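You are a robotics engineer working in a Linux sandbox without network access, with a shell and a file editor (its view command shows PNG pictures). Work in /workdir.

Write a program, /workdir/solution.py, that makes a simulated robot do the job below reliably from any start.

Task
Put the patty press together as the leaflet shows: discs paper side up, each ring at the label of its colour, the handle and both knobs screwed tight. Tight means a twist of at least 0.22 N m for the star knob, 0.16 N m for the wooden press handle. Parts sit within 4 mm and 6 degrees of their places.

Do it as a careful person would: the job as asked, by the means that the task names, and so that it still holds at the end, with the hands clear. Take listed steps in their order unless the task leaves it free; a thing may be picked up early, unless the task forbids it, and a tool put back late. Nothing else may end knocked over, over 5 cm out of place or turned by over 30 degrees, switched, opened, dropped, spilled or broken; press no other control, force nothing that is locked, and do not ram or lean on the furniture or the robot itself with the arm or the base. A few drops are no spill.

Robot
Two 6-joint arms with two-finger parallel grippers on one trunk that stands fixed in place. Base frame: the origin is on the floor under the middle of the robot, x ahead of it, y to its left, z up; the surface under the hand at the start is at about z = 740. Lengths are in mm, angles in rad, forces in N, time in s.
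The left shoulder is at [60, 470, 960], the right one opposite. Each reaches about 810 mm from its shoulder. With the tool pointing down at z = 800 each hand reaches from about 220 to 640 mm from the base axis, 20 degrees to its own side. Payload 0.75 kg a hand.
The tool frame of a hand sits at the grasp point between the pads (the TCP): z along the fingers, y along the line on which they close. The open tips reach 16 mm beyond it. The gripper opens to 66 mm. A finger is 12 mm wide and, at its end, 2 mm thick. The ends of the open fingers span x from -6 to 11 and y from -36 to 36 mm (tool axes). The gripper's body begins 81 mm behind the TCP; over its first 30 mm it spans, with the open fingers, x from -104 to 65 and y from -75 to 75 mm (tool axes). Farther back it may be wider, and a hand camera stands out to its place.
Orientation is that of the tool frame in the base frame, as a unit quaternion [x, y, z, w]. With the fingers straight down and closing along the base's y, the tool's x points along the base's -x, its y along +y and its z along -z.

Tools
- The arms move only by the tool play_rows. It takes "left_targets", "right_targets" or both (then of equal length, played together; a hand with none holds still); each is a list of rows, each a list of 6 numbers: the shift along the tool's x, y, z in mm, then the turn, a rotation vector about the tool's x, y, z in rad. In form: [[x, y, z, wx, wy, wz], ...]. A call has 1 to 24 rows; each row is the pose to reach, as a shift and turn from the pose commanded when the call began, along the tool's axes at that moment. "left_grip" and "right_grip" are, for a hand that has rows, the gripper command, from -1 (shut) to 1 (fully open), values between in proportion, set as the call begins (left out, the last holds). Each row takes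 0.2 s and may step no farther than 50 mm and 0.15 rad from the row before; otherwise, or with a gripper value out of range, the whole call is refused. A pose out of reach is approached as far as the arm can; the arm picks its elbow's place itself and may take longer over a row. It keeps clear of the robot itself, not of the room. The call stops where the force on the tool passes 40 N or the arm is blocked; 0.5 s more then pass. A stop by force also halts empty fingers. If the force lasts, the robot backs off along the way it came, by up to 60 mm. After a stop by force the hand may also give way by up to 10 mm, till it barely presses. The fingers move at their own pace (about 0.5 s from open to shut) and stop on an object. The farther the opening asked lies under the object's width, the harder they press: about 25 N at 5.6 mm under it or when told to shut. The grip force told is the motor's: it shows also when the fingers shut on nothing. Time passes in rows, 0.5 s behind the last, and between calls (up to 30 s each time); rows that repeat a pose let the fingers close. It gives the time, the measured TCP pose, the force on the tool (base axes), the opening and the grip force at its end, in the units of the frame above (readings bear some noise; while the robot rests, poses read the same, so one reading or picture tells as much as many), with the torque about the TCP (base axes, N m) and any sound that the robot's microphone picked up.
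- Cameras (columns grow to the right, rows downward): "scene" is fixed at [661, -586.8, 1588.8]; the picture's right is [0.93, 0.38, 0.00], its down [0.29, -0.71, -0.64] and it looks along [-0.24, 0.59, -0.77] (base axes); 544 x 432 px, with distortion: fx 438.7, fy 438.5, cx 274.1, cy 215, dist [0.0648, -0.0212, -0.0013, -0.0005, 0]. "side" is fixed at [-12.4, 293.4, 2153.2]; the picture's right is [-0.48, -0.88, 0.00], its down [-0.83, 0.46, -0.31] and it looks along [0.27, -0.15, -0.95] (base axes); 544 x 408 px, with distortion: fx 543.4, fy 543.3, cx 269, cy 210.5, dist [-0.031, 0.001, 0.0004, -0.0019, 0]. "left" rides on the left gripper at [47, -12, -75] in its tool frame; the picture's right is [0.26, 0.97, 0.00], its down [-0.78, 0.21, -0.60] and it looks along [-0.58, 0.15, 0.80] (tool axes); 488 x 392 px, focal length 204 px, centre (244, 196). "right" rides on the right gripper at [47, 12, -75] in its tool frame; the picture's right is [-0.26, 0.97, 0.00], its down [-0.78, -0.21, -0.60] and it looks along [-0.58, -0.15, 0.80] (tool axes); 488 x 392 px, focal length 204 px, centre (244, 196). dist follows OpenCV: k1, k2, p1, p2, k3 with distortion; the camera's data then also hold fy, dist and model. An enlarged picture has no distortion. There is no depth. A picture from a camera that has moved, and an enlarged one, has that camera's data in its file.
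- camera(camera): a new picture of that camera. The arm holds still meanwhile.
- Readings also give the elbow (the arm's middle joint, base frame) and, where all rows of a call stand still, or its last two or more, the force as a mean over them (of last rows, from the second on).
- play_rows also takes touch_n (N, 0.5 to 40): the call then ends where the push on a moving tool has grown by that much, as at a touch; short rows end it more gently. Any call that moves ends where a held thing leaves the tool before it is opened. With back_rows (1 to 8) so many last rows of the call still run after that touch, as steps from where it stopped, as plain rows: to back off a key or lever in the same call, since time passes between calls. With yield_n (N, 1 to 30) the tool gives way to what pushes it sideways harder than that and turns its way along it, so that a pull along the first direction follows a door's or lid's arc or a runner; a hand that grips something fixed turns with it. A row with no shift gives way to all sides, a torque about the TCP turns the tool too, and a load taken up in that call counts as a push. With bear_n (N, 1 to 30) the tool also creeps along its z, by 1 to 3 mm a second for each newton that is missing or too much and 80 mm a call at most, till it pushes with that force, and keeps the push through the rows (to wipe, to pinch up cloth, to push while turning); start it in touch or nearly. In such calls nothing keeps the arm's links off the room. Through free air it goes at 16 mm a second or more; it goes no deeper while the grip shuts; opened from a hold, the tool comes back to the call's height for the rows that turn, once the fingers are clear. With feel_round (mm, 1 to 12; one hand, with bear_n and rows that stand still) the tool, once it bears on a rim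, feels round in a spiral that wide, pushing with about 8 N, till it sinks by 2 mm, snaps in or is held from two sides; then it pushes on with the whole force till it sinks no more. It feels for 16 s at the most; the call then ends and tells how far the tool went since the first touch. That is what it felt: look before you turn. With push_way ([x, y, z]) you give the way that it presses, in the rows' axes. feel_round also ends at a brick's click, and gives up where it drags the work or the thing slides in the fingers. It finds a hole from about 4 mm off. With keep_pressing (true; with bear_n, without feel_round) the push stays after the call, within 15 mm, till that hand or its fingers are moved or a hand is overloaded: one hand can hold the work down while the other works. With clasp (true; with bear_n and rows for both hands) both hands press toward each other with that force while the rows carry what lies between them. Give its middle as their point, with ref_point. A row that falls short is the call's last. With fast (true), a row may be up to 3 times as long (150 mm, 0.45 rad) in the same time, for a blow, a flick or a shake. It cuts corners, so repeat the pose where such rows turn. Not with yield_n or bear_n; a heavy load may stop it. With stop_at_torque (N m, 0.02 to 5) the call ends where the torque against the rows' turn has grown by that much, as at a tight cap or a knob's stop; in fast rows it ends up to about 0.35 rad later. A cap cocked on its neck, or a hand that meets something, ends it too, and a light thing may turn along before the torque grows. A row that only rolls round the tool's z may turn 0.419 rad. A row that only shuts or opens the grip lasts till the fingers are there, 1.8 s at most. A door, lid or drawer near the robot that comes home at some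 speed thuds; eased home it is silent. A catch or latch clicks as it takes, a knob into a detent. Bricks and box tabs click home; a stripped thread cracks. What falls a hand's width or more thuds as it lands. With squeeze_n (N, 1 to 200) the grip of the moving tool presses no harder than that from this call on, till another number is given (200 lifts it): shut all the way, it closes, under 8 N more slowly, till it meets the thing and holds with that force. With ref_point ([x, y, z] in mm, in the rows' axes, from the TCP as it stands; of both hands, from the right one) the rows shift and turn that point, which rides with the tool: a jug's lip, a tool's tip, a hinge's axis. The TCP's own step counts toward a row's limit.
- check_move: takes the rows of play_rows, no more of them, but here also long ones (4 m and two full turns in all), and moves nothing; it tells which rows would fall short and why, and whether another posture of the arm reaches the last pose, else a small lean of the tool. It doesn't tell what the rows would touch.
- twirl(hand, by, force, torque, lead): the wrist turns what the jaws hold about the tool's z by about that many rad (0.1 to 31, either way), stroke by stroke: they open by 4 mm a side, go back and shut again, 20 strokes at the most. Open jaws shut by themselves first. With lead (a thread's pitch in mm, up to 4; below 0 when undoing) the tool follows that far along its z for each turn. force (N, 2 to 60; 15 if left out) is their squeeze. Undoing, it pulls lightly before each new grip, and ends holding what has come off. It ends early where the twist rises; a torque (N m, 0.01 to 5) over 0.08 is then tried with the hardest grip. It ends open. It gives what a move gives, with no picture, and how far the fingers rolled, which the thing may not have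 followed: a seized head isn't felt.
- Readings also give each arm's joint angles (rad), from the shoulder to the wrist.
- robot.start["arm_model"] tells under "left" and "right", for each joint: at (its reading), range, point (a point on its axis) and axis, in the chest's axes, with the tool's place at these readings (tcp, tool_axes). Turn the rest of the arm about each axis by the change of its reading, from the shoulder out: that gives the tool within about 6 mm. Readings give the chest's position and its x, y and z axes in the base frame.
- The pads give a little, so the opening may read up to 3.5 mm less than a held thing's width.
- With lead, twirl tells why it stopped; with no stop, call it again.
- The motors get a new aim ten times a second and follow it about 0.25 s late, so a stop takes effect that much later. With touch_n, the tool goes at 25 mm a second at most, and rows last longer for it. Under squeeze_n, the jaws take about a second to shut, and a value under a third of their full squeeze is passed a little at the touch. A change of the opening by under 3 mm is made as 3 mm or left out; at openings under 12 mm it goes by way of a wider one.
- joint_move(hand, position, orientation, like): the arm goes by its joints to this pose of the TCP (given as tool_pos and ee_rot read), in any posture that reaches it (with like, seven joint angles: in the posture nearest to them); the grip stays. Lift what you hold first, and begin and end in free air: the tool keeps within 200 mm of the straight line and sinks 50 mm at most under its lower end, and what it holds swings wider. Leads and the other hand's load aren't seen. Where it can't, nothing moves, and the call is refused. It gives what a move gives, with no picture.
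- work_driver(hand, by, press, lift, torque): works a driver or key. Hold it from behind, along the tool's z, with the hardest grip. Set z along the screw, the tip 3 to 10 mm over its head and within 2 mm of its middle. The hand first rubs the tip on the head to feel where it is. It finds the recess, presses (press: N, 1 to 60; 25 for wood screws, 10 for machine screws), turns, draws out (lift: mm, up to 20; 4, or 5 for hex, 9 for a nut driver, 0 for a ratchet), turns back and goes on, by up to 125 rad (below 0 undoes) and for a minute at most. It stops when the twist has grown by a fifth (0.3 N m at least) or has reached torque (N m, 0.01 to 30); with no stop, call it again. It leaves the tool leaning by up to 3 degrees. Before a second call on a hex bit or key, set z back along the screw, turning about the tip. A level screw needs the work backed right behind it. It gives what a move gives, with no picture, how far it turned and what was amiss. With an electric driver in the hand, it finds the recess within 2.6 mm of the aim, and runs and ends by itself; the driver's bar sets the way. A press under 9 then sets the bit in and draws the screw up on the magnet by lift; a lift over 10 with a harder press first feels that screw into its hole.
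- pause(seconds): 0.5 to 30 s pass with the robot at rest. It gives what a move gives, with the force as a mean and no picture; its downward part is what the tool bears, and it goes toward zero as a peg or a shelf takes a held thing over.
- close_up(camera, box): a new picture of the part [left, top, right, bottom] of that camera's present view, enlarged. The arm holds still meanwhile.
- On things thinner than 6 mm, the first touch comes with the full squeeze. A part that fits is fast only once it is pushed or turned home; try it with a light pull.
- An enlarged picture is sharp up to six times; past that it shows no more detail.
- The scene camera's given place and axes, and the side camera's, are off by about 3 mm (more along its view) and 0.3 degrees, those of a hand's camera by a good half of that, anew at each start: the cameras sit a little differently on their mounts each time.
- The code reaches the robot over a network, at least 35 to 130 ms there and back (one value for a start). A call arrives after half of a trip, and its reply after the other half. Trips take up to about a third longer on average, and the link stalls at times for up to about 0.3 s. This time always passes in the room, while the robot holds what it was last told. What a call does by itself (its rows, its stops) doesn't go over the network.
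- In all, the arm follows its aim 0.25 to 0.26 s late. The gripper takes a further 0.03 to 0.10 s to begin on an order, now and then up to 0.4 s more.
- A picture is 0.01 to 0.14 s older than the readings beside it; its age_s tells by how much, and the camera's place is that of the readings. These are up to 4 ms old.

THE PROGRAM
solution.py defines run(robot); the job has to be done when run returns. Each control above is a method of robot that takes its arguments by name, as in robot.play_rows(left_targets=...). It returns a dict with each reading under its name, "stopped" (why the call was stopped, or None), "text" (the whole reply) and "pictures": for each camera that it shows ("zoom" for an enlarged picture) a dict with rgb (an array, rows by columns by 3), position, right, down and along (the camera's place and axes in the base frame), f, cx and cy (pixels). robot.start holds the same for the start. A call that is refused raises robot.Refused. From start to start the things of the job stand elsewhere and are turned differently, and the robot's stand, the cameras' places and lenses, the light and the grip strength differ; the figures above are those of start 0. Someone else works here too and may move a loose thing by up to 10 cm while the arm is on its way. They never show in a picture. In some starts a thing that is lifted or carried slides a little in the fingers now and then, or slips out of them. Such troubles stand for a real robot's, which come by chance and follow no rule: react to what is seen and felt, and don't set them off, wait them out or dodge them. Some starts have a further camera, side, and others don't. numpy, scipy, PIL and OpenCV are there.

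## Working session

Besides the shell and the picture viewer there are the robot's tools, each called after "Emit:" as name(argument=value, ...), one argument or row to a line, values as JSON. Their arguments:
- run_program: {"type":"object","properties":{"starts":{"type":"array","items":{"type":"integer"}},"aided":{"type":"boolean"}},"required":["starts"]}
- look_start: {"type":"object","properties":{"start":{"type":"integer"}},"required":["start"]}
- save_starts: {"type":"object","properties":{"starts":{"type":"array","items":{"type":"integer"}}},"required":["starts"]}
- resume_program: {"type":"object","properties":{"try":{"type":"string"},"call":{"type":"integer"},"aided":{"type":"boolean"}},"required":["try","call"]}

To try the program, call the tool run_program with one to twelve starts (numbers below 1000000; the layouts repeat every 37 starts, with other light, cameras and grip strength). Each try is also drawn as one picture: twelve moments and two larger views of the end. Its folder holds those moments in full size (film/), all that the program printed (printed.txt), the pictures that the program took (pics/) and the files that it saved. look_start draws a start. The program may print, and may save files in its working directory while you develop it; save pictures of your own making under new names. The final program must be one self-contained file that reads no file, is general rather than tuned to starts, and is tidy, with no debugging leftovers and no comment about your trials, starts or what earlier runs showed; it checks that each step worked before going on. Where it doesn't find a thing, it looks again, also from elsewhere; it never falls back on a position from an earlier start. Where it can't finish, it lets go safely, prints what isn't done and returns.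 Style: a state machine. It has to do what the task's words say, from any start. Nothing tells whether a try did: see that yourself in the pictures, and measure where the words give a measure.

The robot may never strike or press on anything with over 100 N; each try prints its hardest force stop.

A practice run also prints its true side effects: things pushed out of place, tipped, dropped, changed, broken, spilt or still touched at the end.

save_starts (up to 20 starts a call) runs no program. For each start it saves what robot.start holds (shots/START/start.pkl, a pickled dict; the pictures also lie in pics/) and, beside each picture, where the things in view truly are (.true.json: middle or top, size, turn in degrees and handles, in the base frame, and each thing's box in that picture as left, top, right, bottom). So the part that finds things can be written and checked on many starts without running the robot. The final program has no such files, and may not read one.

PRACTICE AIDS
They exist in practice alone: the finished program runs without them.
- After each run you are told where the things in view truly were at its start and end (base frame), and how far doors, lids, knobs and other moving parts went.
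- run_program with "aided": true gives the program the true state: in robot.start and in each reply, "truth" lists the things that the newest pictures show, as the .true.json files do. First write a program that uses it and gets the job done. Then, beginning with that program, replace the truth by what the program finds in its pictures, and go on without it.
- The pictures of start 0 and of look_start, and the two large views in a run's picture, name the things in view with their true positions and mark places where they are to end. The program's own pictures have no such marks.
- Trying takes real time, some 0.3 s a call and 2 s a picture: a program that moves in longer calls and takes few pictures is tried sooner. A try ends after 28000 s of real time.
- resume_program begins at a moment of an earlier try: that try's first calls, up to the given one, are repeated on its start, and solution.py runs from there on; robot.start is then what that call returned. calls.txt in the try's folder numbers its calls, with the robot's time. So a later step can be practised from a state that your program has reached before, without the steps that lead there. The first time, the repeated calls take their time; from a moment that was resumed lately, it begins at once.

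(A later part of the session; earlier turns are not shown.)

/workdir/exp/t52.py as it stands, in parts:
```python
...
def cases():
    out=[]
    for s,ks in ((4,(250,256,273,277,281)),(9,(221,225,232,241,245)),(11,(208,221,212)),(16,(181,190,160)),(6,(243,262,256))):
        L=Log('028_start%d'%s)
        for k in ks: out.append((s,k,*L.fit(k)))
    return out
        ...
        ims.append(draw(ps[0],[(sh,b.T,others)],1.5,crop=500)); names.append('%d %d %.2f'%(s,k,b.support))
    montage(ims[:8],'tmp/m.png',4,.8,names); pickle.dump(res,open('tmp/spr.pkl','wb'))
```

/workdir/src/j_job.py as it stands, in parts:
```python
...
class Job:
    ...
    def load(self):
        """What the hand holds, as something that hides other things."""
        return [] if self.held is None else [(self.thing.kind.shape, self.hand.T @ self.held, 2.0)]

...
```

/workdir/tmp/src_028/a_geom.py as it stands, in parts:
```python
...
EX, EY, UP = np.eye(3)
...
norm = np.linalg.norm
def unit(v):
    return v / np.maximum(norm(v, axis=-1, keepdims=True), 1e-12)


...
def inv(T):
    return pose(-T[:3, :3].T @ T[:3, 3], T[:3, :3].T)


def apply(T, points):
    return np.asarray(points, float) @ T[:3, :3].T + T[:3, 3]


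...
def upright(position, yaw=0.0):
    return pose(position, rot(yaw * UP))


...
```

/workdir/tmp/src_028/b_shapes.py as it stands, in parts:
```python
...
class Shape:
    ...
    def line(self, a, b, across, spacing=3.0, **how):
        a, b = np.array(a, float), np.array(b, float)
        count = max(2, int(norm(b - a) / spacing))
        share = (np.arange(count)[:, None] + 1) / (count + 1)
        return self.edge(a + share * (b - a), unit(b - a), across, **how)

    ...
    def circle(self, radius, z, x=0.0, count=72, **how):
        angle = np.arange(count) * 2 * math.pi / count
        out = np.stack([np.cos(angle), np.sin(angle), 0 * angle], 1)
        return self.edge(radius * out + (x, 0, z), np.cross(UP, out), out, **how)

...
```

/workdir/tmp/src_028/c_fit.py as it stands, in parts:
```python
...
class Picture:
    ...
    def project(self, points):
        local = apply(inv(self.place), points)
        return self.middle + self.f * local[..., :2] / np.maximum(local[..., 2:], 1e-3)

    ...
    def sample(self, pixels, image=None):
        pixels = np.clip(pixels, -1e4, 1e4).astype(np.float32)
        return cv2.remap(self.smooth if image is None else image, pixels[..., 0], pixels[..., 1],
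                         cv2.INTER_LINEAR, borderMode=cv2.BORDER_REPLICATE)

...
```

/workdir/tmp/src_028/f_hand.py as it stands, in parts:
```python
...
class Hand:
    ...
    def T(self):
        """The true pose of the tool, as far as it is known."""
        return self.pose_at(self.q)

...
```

View /workdir/tmp/m.png

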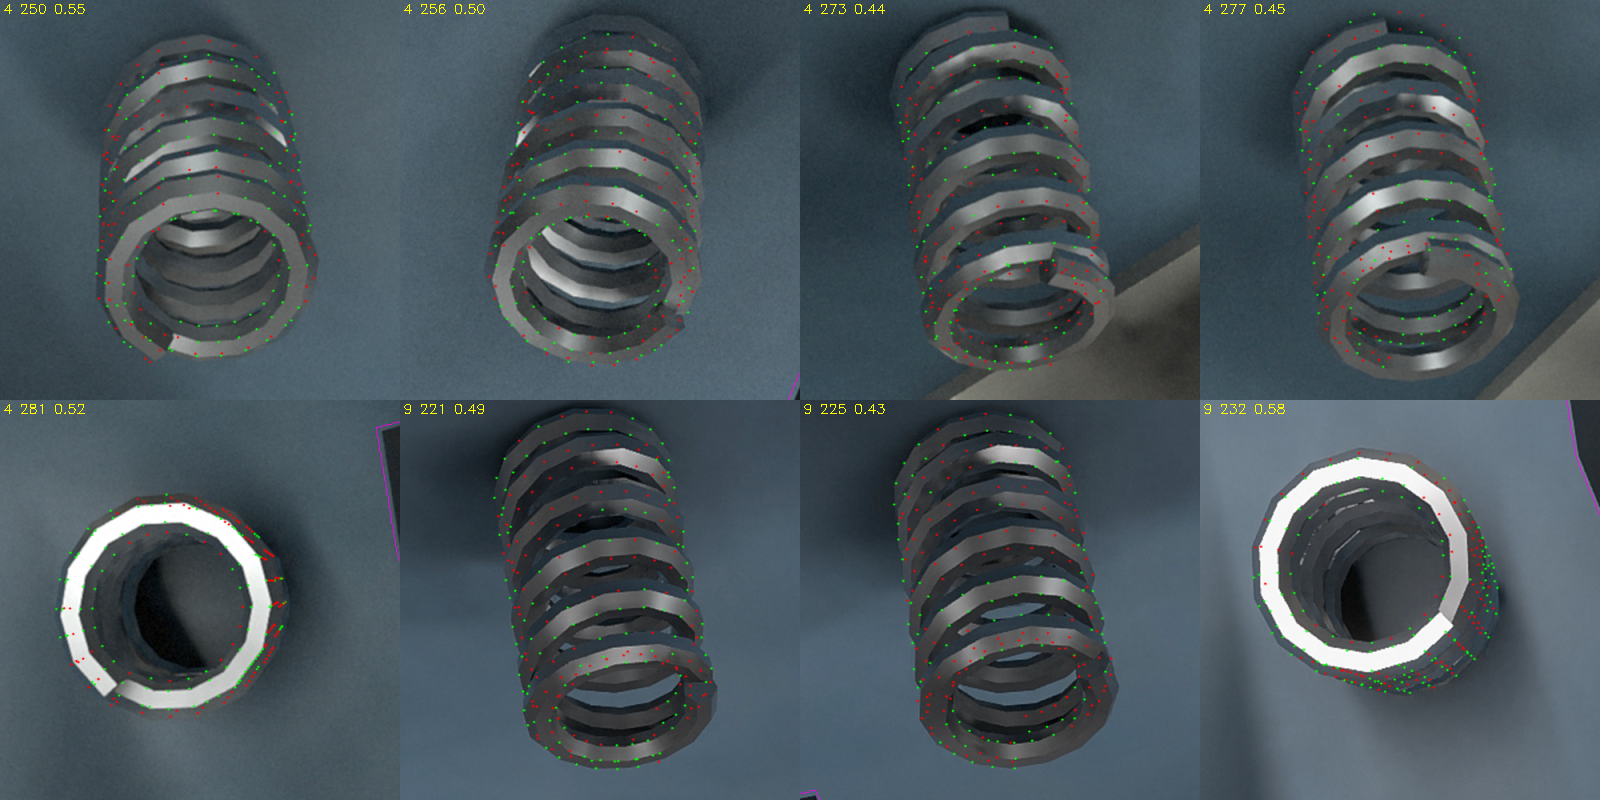

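```bash
cd /workdir && cat > exp/t53.py <<'E'
from t52 import *
C=cases(); res=pickle.load(open('tmp/spr.pkl','rb')); ims=[]
p=C[3][2][0]; im=(255*(p.rgb/255.)**.7).astype(np.uint8)[:,:,::-1]; a=cv2.resize(im[20:392,130:400],None,fx=3,fy=3,interpolation=cv2.INTER_CUBIC)
p=C[6][2][0]; im=(255*(p.rgb/255.)**.7).astype(np.uint8)[:,:,::-1]; b=cv2.resize(im[20:392,120:390],None,fx=3,fy=3,interpolation=cv2.INTER_CUBIC)
o=np.hstack([a,b])
for x in range(0,o.shape[1],90): cv2.putText(o,str(x),(x,12),0,.4,(0,255,255)); cv2.line(o,(x,14),(x,24),(0,255,255))
for y in range(0,o.shape[0],90): cv2.putText(o,str(y),(0,y+4),0,.4,(0,255,255))
cv2.imwrite('tmp/m.png',o)
E
./py exp/t53.py
```

```text
(no output)
```

View /workdir/tmp/m.png

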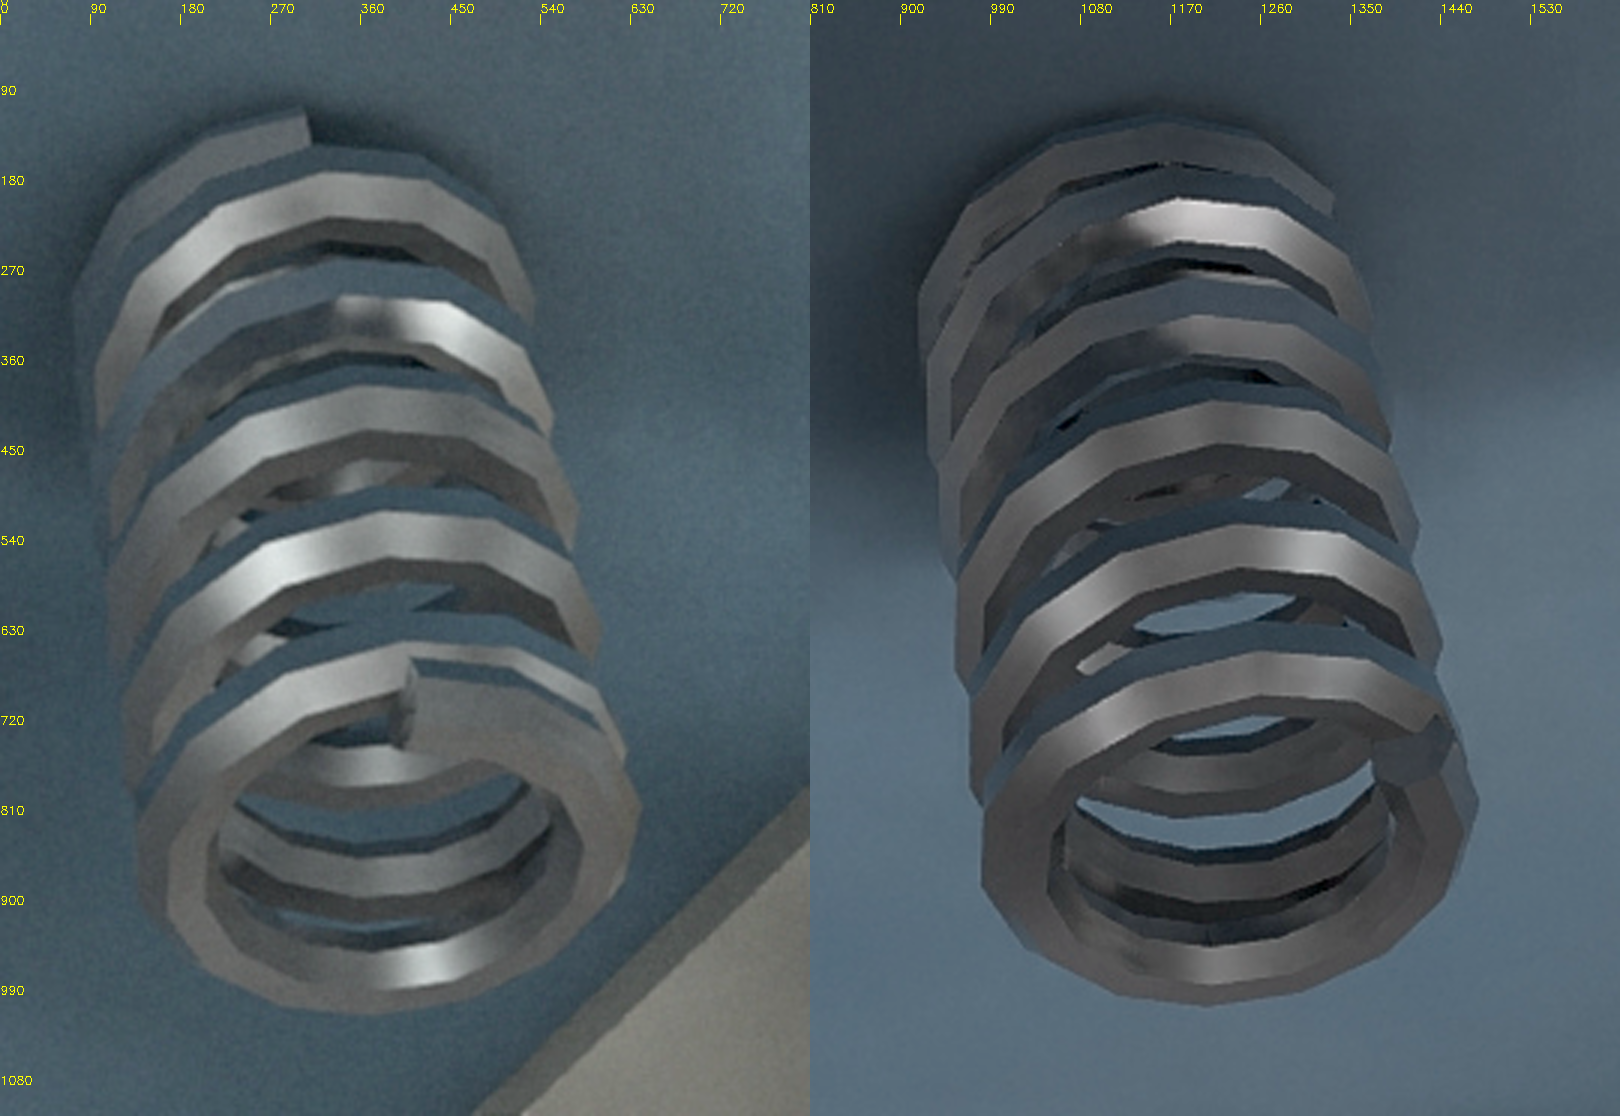

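```bash
cd /workdir && cat > exp/t54.py <<'E'
from t52 import *
def ridges(p0=2.7,R=7.6,r=1.5,lo=1.4,hi=28.6,e=1.0,phase=0,N=14,turns=6,sides=6):
    u=np.arange(turns*N+1)/N; z=np.interp(u,(0,e,turns-e,turns),(lo,lo+p0,hi-p0,hi))
    c=np.stack([R*np.cos(2*math.pi*u),R*np.sin(2*math.pi*u),z],1); t=unit(np.gradient(c,axis=0)); n=np.cross(t[0],UP); out=[]
    a=(np.arange(sides)*2*math.pi/sides+phase)[:,None]
    for ck,tk in zip(c,t):
        n=unit(n-tk*(n@tk)); out.append(ck+r*(np.cos(a)*n+np.sin(a)*np.cross(tk,n)))
    return c,np.array(out)
def wire(p,T,c,V,crop,s=3):
    im=(255*(p.rgb/255.)**.7).astype(np.uint8)[:,:,::-1]; im=cv2.resize(im[crop[1]:392,crop[0]:crop[0]+270],None,fx=s,fy=s,interpolation=cv2.INTER_CUBIC)
    eye=apply(inv(T),p.place[:3,3]); U=((p.project(apply(T,V))+.5-crop)*s).astype(int)
    for k in range(len(V)):
        for j in range(V.shape[1]):
            if (V[k,j]-c[k])@unit(eye-c[k])>-.3 and (k>len(V)-16 or c[k,:2]@unit(eye[:2])>-1): cv2.circle(im,tuple(U[k,j]),2,[(0,0,255),(0,255,0),(255,0,0),(0,255,255),(255,0,255),(255,255,0)][j],-1)
    return im
if __name__=='__main__':
    from scipy.optimize import least_squares
    C=cases(); res=pickle.load(open('tmp/spr.pkl','rb')); c,V=ridges(); ims=[]
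    for i,crop,pts in ((3,(130,20),{84:(402,703),0:(303,140),77:(362,985)}),(6,(120,20),{84:(1412-810,752),0:(1325-810,215),77:(1030-810,900)})):
        p=C[i][2][0]; T0=C[i][4].T
        def mk(x): return upright(T0[:3,3]+x[:3],x[3])
        def err(x): return np.r_[((p.project(apply(mk(x),c[list(pts)]))+.5-crop)*3-np.array(list(pts.values()))).ravel()*[1,1,1,1,.3,.3],x[:3]]
        x=min((least_squares(err,[0,0,0,a]) for a in range(6)),key=lambda r:r.cost); print(x.x,x.fun); ims.append(wire(p,mk(x.x),c,V,crop))
    cv2.imwrite('tmp/m.png',np.hstack(ims))
E
./py exp/t54.py
```

```text
[-1.44 -1.36  1.06  3.61] [-3.1   3.45  3.6  -1.29 -0.42 -8.87 -1.44 -1.36  1.06]
[-0.49  0.17 -0.76  2.06] [  9.84   0.5  -12.62   1.01   5.26  -4.86  -0.49   0.17  -0.76]
```

View /workdir/tmp/m.png

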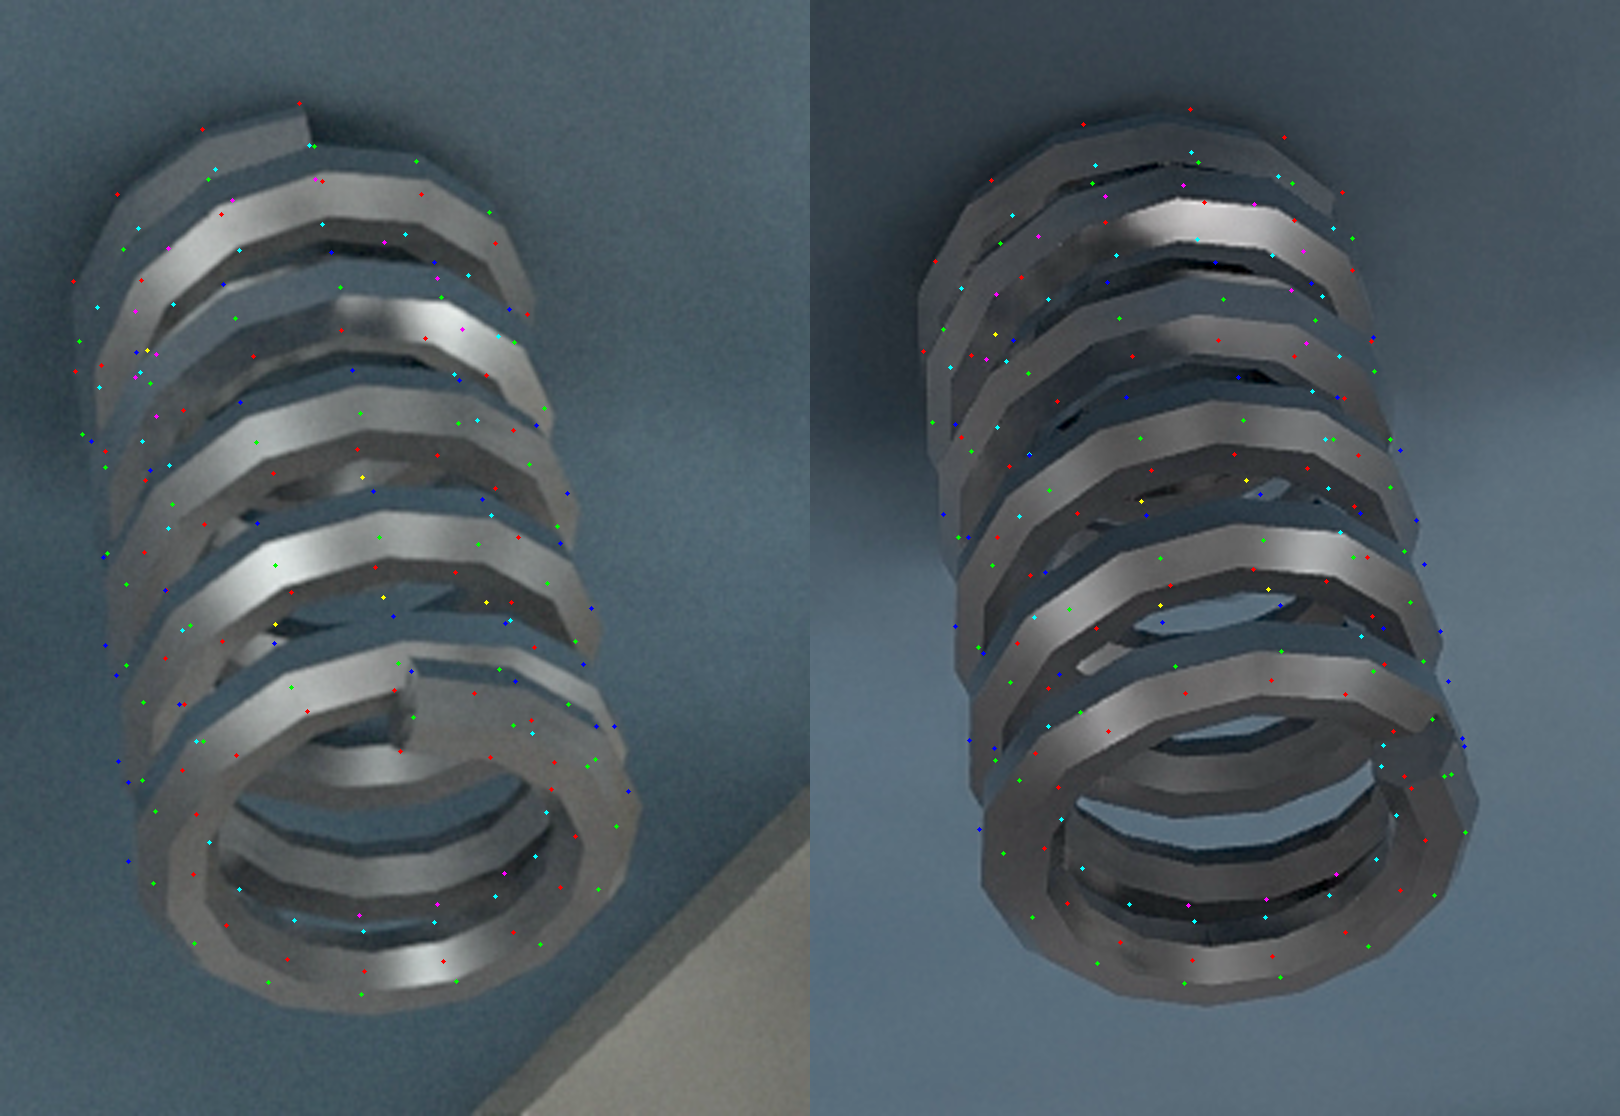

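```bash
cd /workdir && cat > exp/t55.py <<'E'
from t54 import *
from scipy.optimize import minimize
C=cases()
def visible(c,V,eye,r):
    P=(V[1:]+V[:-1])/2; D=unit(V[1:]-V[:-1]); cm=(c[1:]+c[:-1])/2
    pts=P.reshape(-1,3); ray=unit(eye-pts); ok=((P-cm[:,None]).reshape(-1,3)*ray).sum(1)>-.5*r
    dense=np.vstack([c,cm,(c[1:]+cm)/2,(c[:-1]+cm)/2]); d=dense[None]-pts[:,None]; t=np.einsum('nkc,nc->nk',d,ray); m=(d*d).sum(2)-t*t
    ok&=~((t>2.2)&(m<(r*.88)**2)).any(1); return ok
def score(p,T,c,V,ok,G):
    P=((V[1:]+V[:-1])/2).reshape(-1,3)[ok]; D=(V[1:]-V[:-1]).reshape(-1,3)[ok]; s=0
    for w in(-.3,0,.3):
        a=p.project(apply(T,P+w*D)); b=p.project(apply(T,P+(w+.01)*D)); n=unit(b-a)[:,::-1]*(1,-1)
        g=norm(p.sample(a[None],G[0])[0]*n[:,:1]+p.sample(a[None],G[1])[0]*n[:,1:],axis=1); s+=(g/(g+G[2])).mean()/3
    return s
def grads(p,b): 
    s=cv2.GaussianBlur(p.smooth,(0,0),b); return [cv2.Sobel(s,cv2.CV_32F,*d,scale=.125) for d in((1,0),(0,1))]+[6/b]
if __name__=='__main__':
    S=[(C[3],[-1.44,-1.36,1.06,3.61]),(C[6],[-.49,.17,-.76,2.06])]; out=[]
    for ph in (0,.26,.52,.78):
      for p0 in (2.2,3.0):
        x=np.r_[p0,7.6,1.5,1.4,28.6,1,ph,S[0][1],S[1][1]]; sc=np.r_[.3,.1,.1,.3,.3,.1,.15,[.3,.3,.3,.04]*2]
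        for b in (2,1.2,.7):
            G=[grads(s[0][2][0],b) for s in S]; c,V=ridges(*x[:7]); Ts=lambda x:[upright(s[0][4].T[:3,3]+x[7+4*i:10+4*i],x[10+4*i]) for i,s in enumerate(S)]
            oks=[visible(c,V,apply(inv(T),s[0][2][0].place[:3,3]),x[2]) for T,s in zip(Ts(x),S)]
            def f(y):
                z=x+y*sc; c,V=ridges(*z[:7]); return -sum(score(s[0][2][0],T,c,V,ok,g) for s,T,ok,g in zip(S,Ts(z),oks,G))/2+.002*((z[4]-z[3]-27.2)/.3)**2
            r=minimize(f,np.zeros(15),method='L-BFGS-B',options=dict(eps=.15,maxiter=25)); x=x+r.x*sc
        print(ph,p0,'%.3f'%r.fun,x,flush=True); out.append((r.fun,x))
    x=min(out,key=lambda o:o[0])[1]; c,V=ridges(*x[:7])
    cv2.imwrite('tmp/m.png',np.hstack([wire(s[0][2][0],T,c,V,crop) for s,T,crop in zip(S,Ts(x),((130,20),(120,20)))]))
E
time ./py exp/t55.py
```

```text
0 2.2 -0.418 [ 1.12  7.72  1.47  1.71 28.91  0.82 -0.12 -1.52 -1.23  1.17  3.6  -0.41  0.01 -0.42  2.06]
0 3.0 -0.343 [ 0.79  7.63  1.79  1.26 28.71  0.57 -0.65 -1.52 -1.31  0.88  3.49 -0.72 -0.15 -0.46  2.  ]
0.26 2.2 -0.416 [ 0.98  7.81  1.48  1.51 28.81  0.78  0.86 -1.52 -1.21  1.32  3.61 -0.32  0.   -0.39  2.06]
0.26 3.0 -0.338 [ 1.47  7.62  1.75  1.39 28.84  0.69  0.42 -1.56 -1.46  1.16  3.63 -0.86 -0.17 -0.47  1.97]
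0.52 2.2 -0.345 [ 0.39  7.68  1.39  1.46 28.55  0.7   0.45 -1.8  -1.35  0.9   3.62 -0.72 -0.22 -0.69  2.04]
0.52 3.0 -0.329 [ 2.51  7.56  1.8   1.32 28.8   0.88  0.46 -1.62 -1.2   0.97  3.64 -0.53  0.   -0.63  2.01]
0.78 2.2 -0.355 [ 1.03  7.63  1.39  1.32 28.6   0.8   0.5  -1.57 -1.33  0.73  3.6  -0.62 -0.2  -0.72  2.05]
0.78 3.0 -0.340 [ 2.5   7.55  1.75  1.37 28.65  0.84  0.59 -1.58 -1.06  0.77  3.6  -0.67 -0.11 -0.58  2.02]
real	1m17.814s
user	1m32.816s
sys	0m0.088s
```

View /workdir/tmp/m.png

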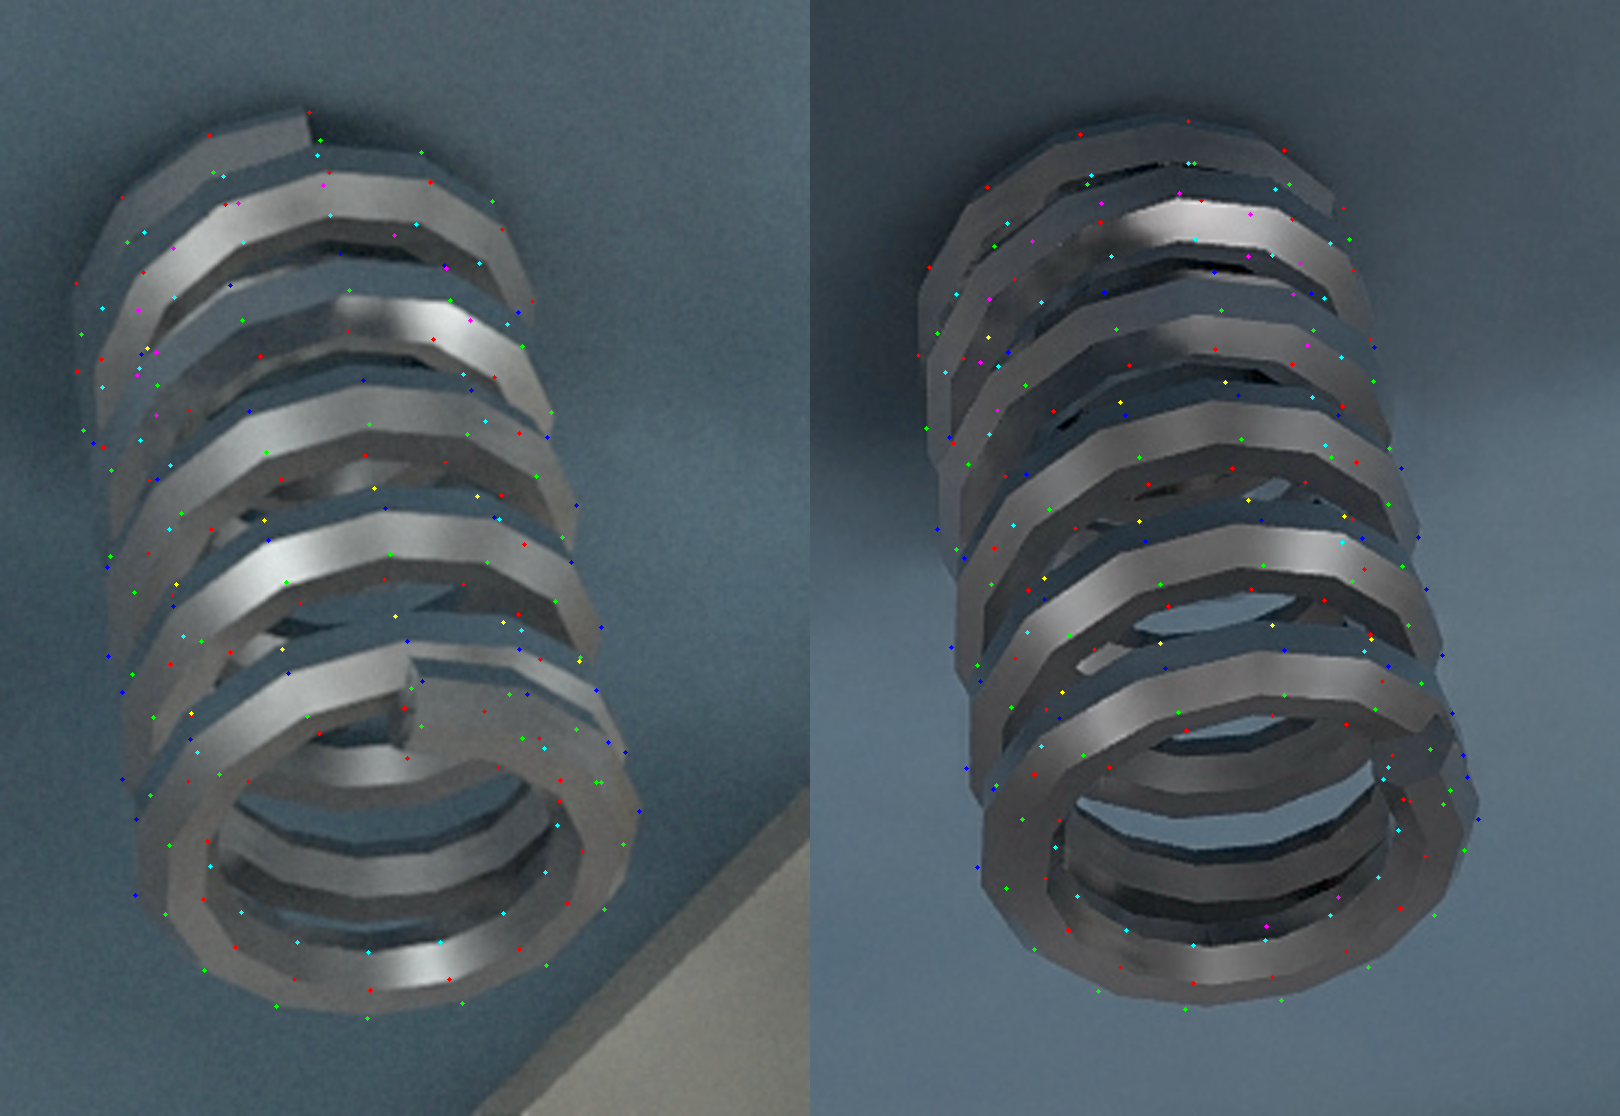

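```bash
cd /workdir && cat > exp/t56.py <<'E'
from t55 import *
def ridges2(x,N=14,turns=6):
    R,r,lo,phase,tw,k1,k2,k3,k4=x; ku=np.array([0,.5,.72,1,1.29]); kz=lo+np.array([0,k1,k2,k3,k4])
    u=np.arange(turns*N+1)/N; z=np.interp(u,np.r_[ku,turns-ku[::-1]],np.r_[kz,30-kz[::-1]])
    c=np.stack([R*np.cos(2*math.pi*u),R*np.sin(2*math.pi*u),z],1); t=unit(np.gradient(c,axis=0)); n=np.cross(t[0],UP); out=[]
    for ck,tk,uk in zip(c,t,u):
        a=(np.arange(6)*math.pi/3+phase+tw*uk)[:,None]
        n=unit(n-tk*(n@tk)); out.append(ck+r*(np.cos(a)*n+np.sin(a)*np.cross(tk,n)))
    return c,np.array(out)
if __name__=='__main__':
    S=[(C[3],[-1.52,-1.22,1.5,3.6]),(C[6],[-.38,0,-.1,2.06])]
    x=np.r_[7.75,1.48,1.4,-.15,0,.65,.95,2.2,3.85,S[0][1],S[1][1]]; sc=np.r_[.1,.1,.2,.15,.04,.2,.2,.2,.2,[.3,.3,.3,.04]*2]
    for b in (1.5,1,.7,.6):
        G=[grads(s[0][2][0],b) for s in S]; c,V=ridges2(x[:9]); Ts=lambda x:[upright(s[0][4].T[:3,3]+x[9+4*i:12+4*i],x[12+4*i]) for i,s in enumerate(S)]
        oks=[visible(c,V,apply(inv(T),s[0][2][0].place[:3,3]),x[1]) for T,s in zip(Ts(x),S)]
        def f(y):
            z=x+y*sc; c,V=ridges2(z[:9]); return -sum(score(s[0][2][0],T,c,V,ok,g) for s,T,ok,g in zip(S,Ts(z),oks,G))/2
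        r=minimize(f,np.zeros(17),method='BFGS',jac='3-point',options=dict(finite_diff_rel_step=None,eps=.1,maxiter=1)) if 0 else minimize(f,np.zeros(17),method='Powell',options=dict(maxiter=2,xtol=.05),bounds=[(-2,2)]*17); x=x+r.x*sc if r.fun<f(0*x) else x
        print('%.3f'%r.fun,x,flush=True)
    c,V=ridges2(x[:9])
    cv2.imwrite('tmp/m.png',np.hstack([wire(s[0][2][0],T,c,V,crop) for s,T,crop in zip(S,Ts(x),((130,20),(120,20)))]))
E
time ./py exp/t56.py
```

```text
-0.543 [ 7.76  1.44  1.38 -0.11 -0.01  0.62  0.89  2.21  3.83 -1.52 -1.19  1.5   3.61 -0.3   0.01 -0.14  2.14]
-0.487 [ 7.77  1.48  1.44 -0.11 -0.01  0.61  0.87  2.15  3.83 -1.49 -1.2   1.52  3.61 -0.24  0.   -0.15  2.14]
-0.435 [ 7.78  1.49  1.47 -0.1  -0.01  0.74  0.87  2.08  3.78 -1.47 -1.17  1.51  3.61 -0.21  0.02 -0.16  2.13]
-0.408 [ 7.78  1.49  1.48 -0.1  -0.01  0.73  0.88  2.06  3.76 -1.47 -1.17  1.51  3.61 -0.2   0.02 -0.16  2.14]
real	0m4.732s
user	0m4.804s
sys	0m0.112s
```

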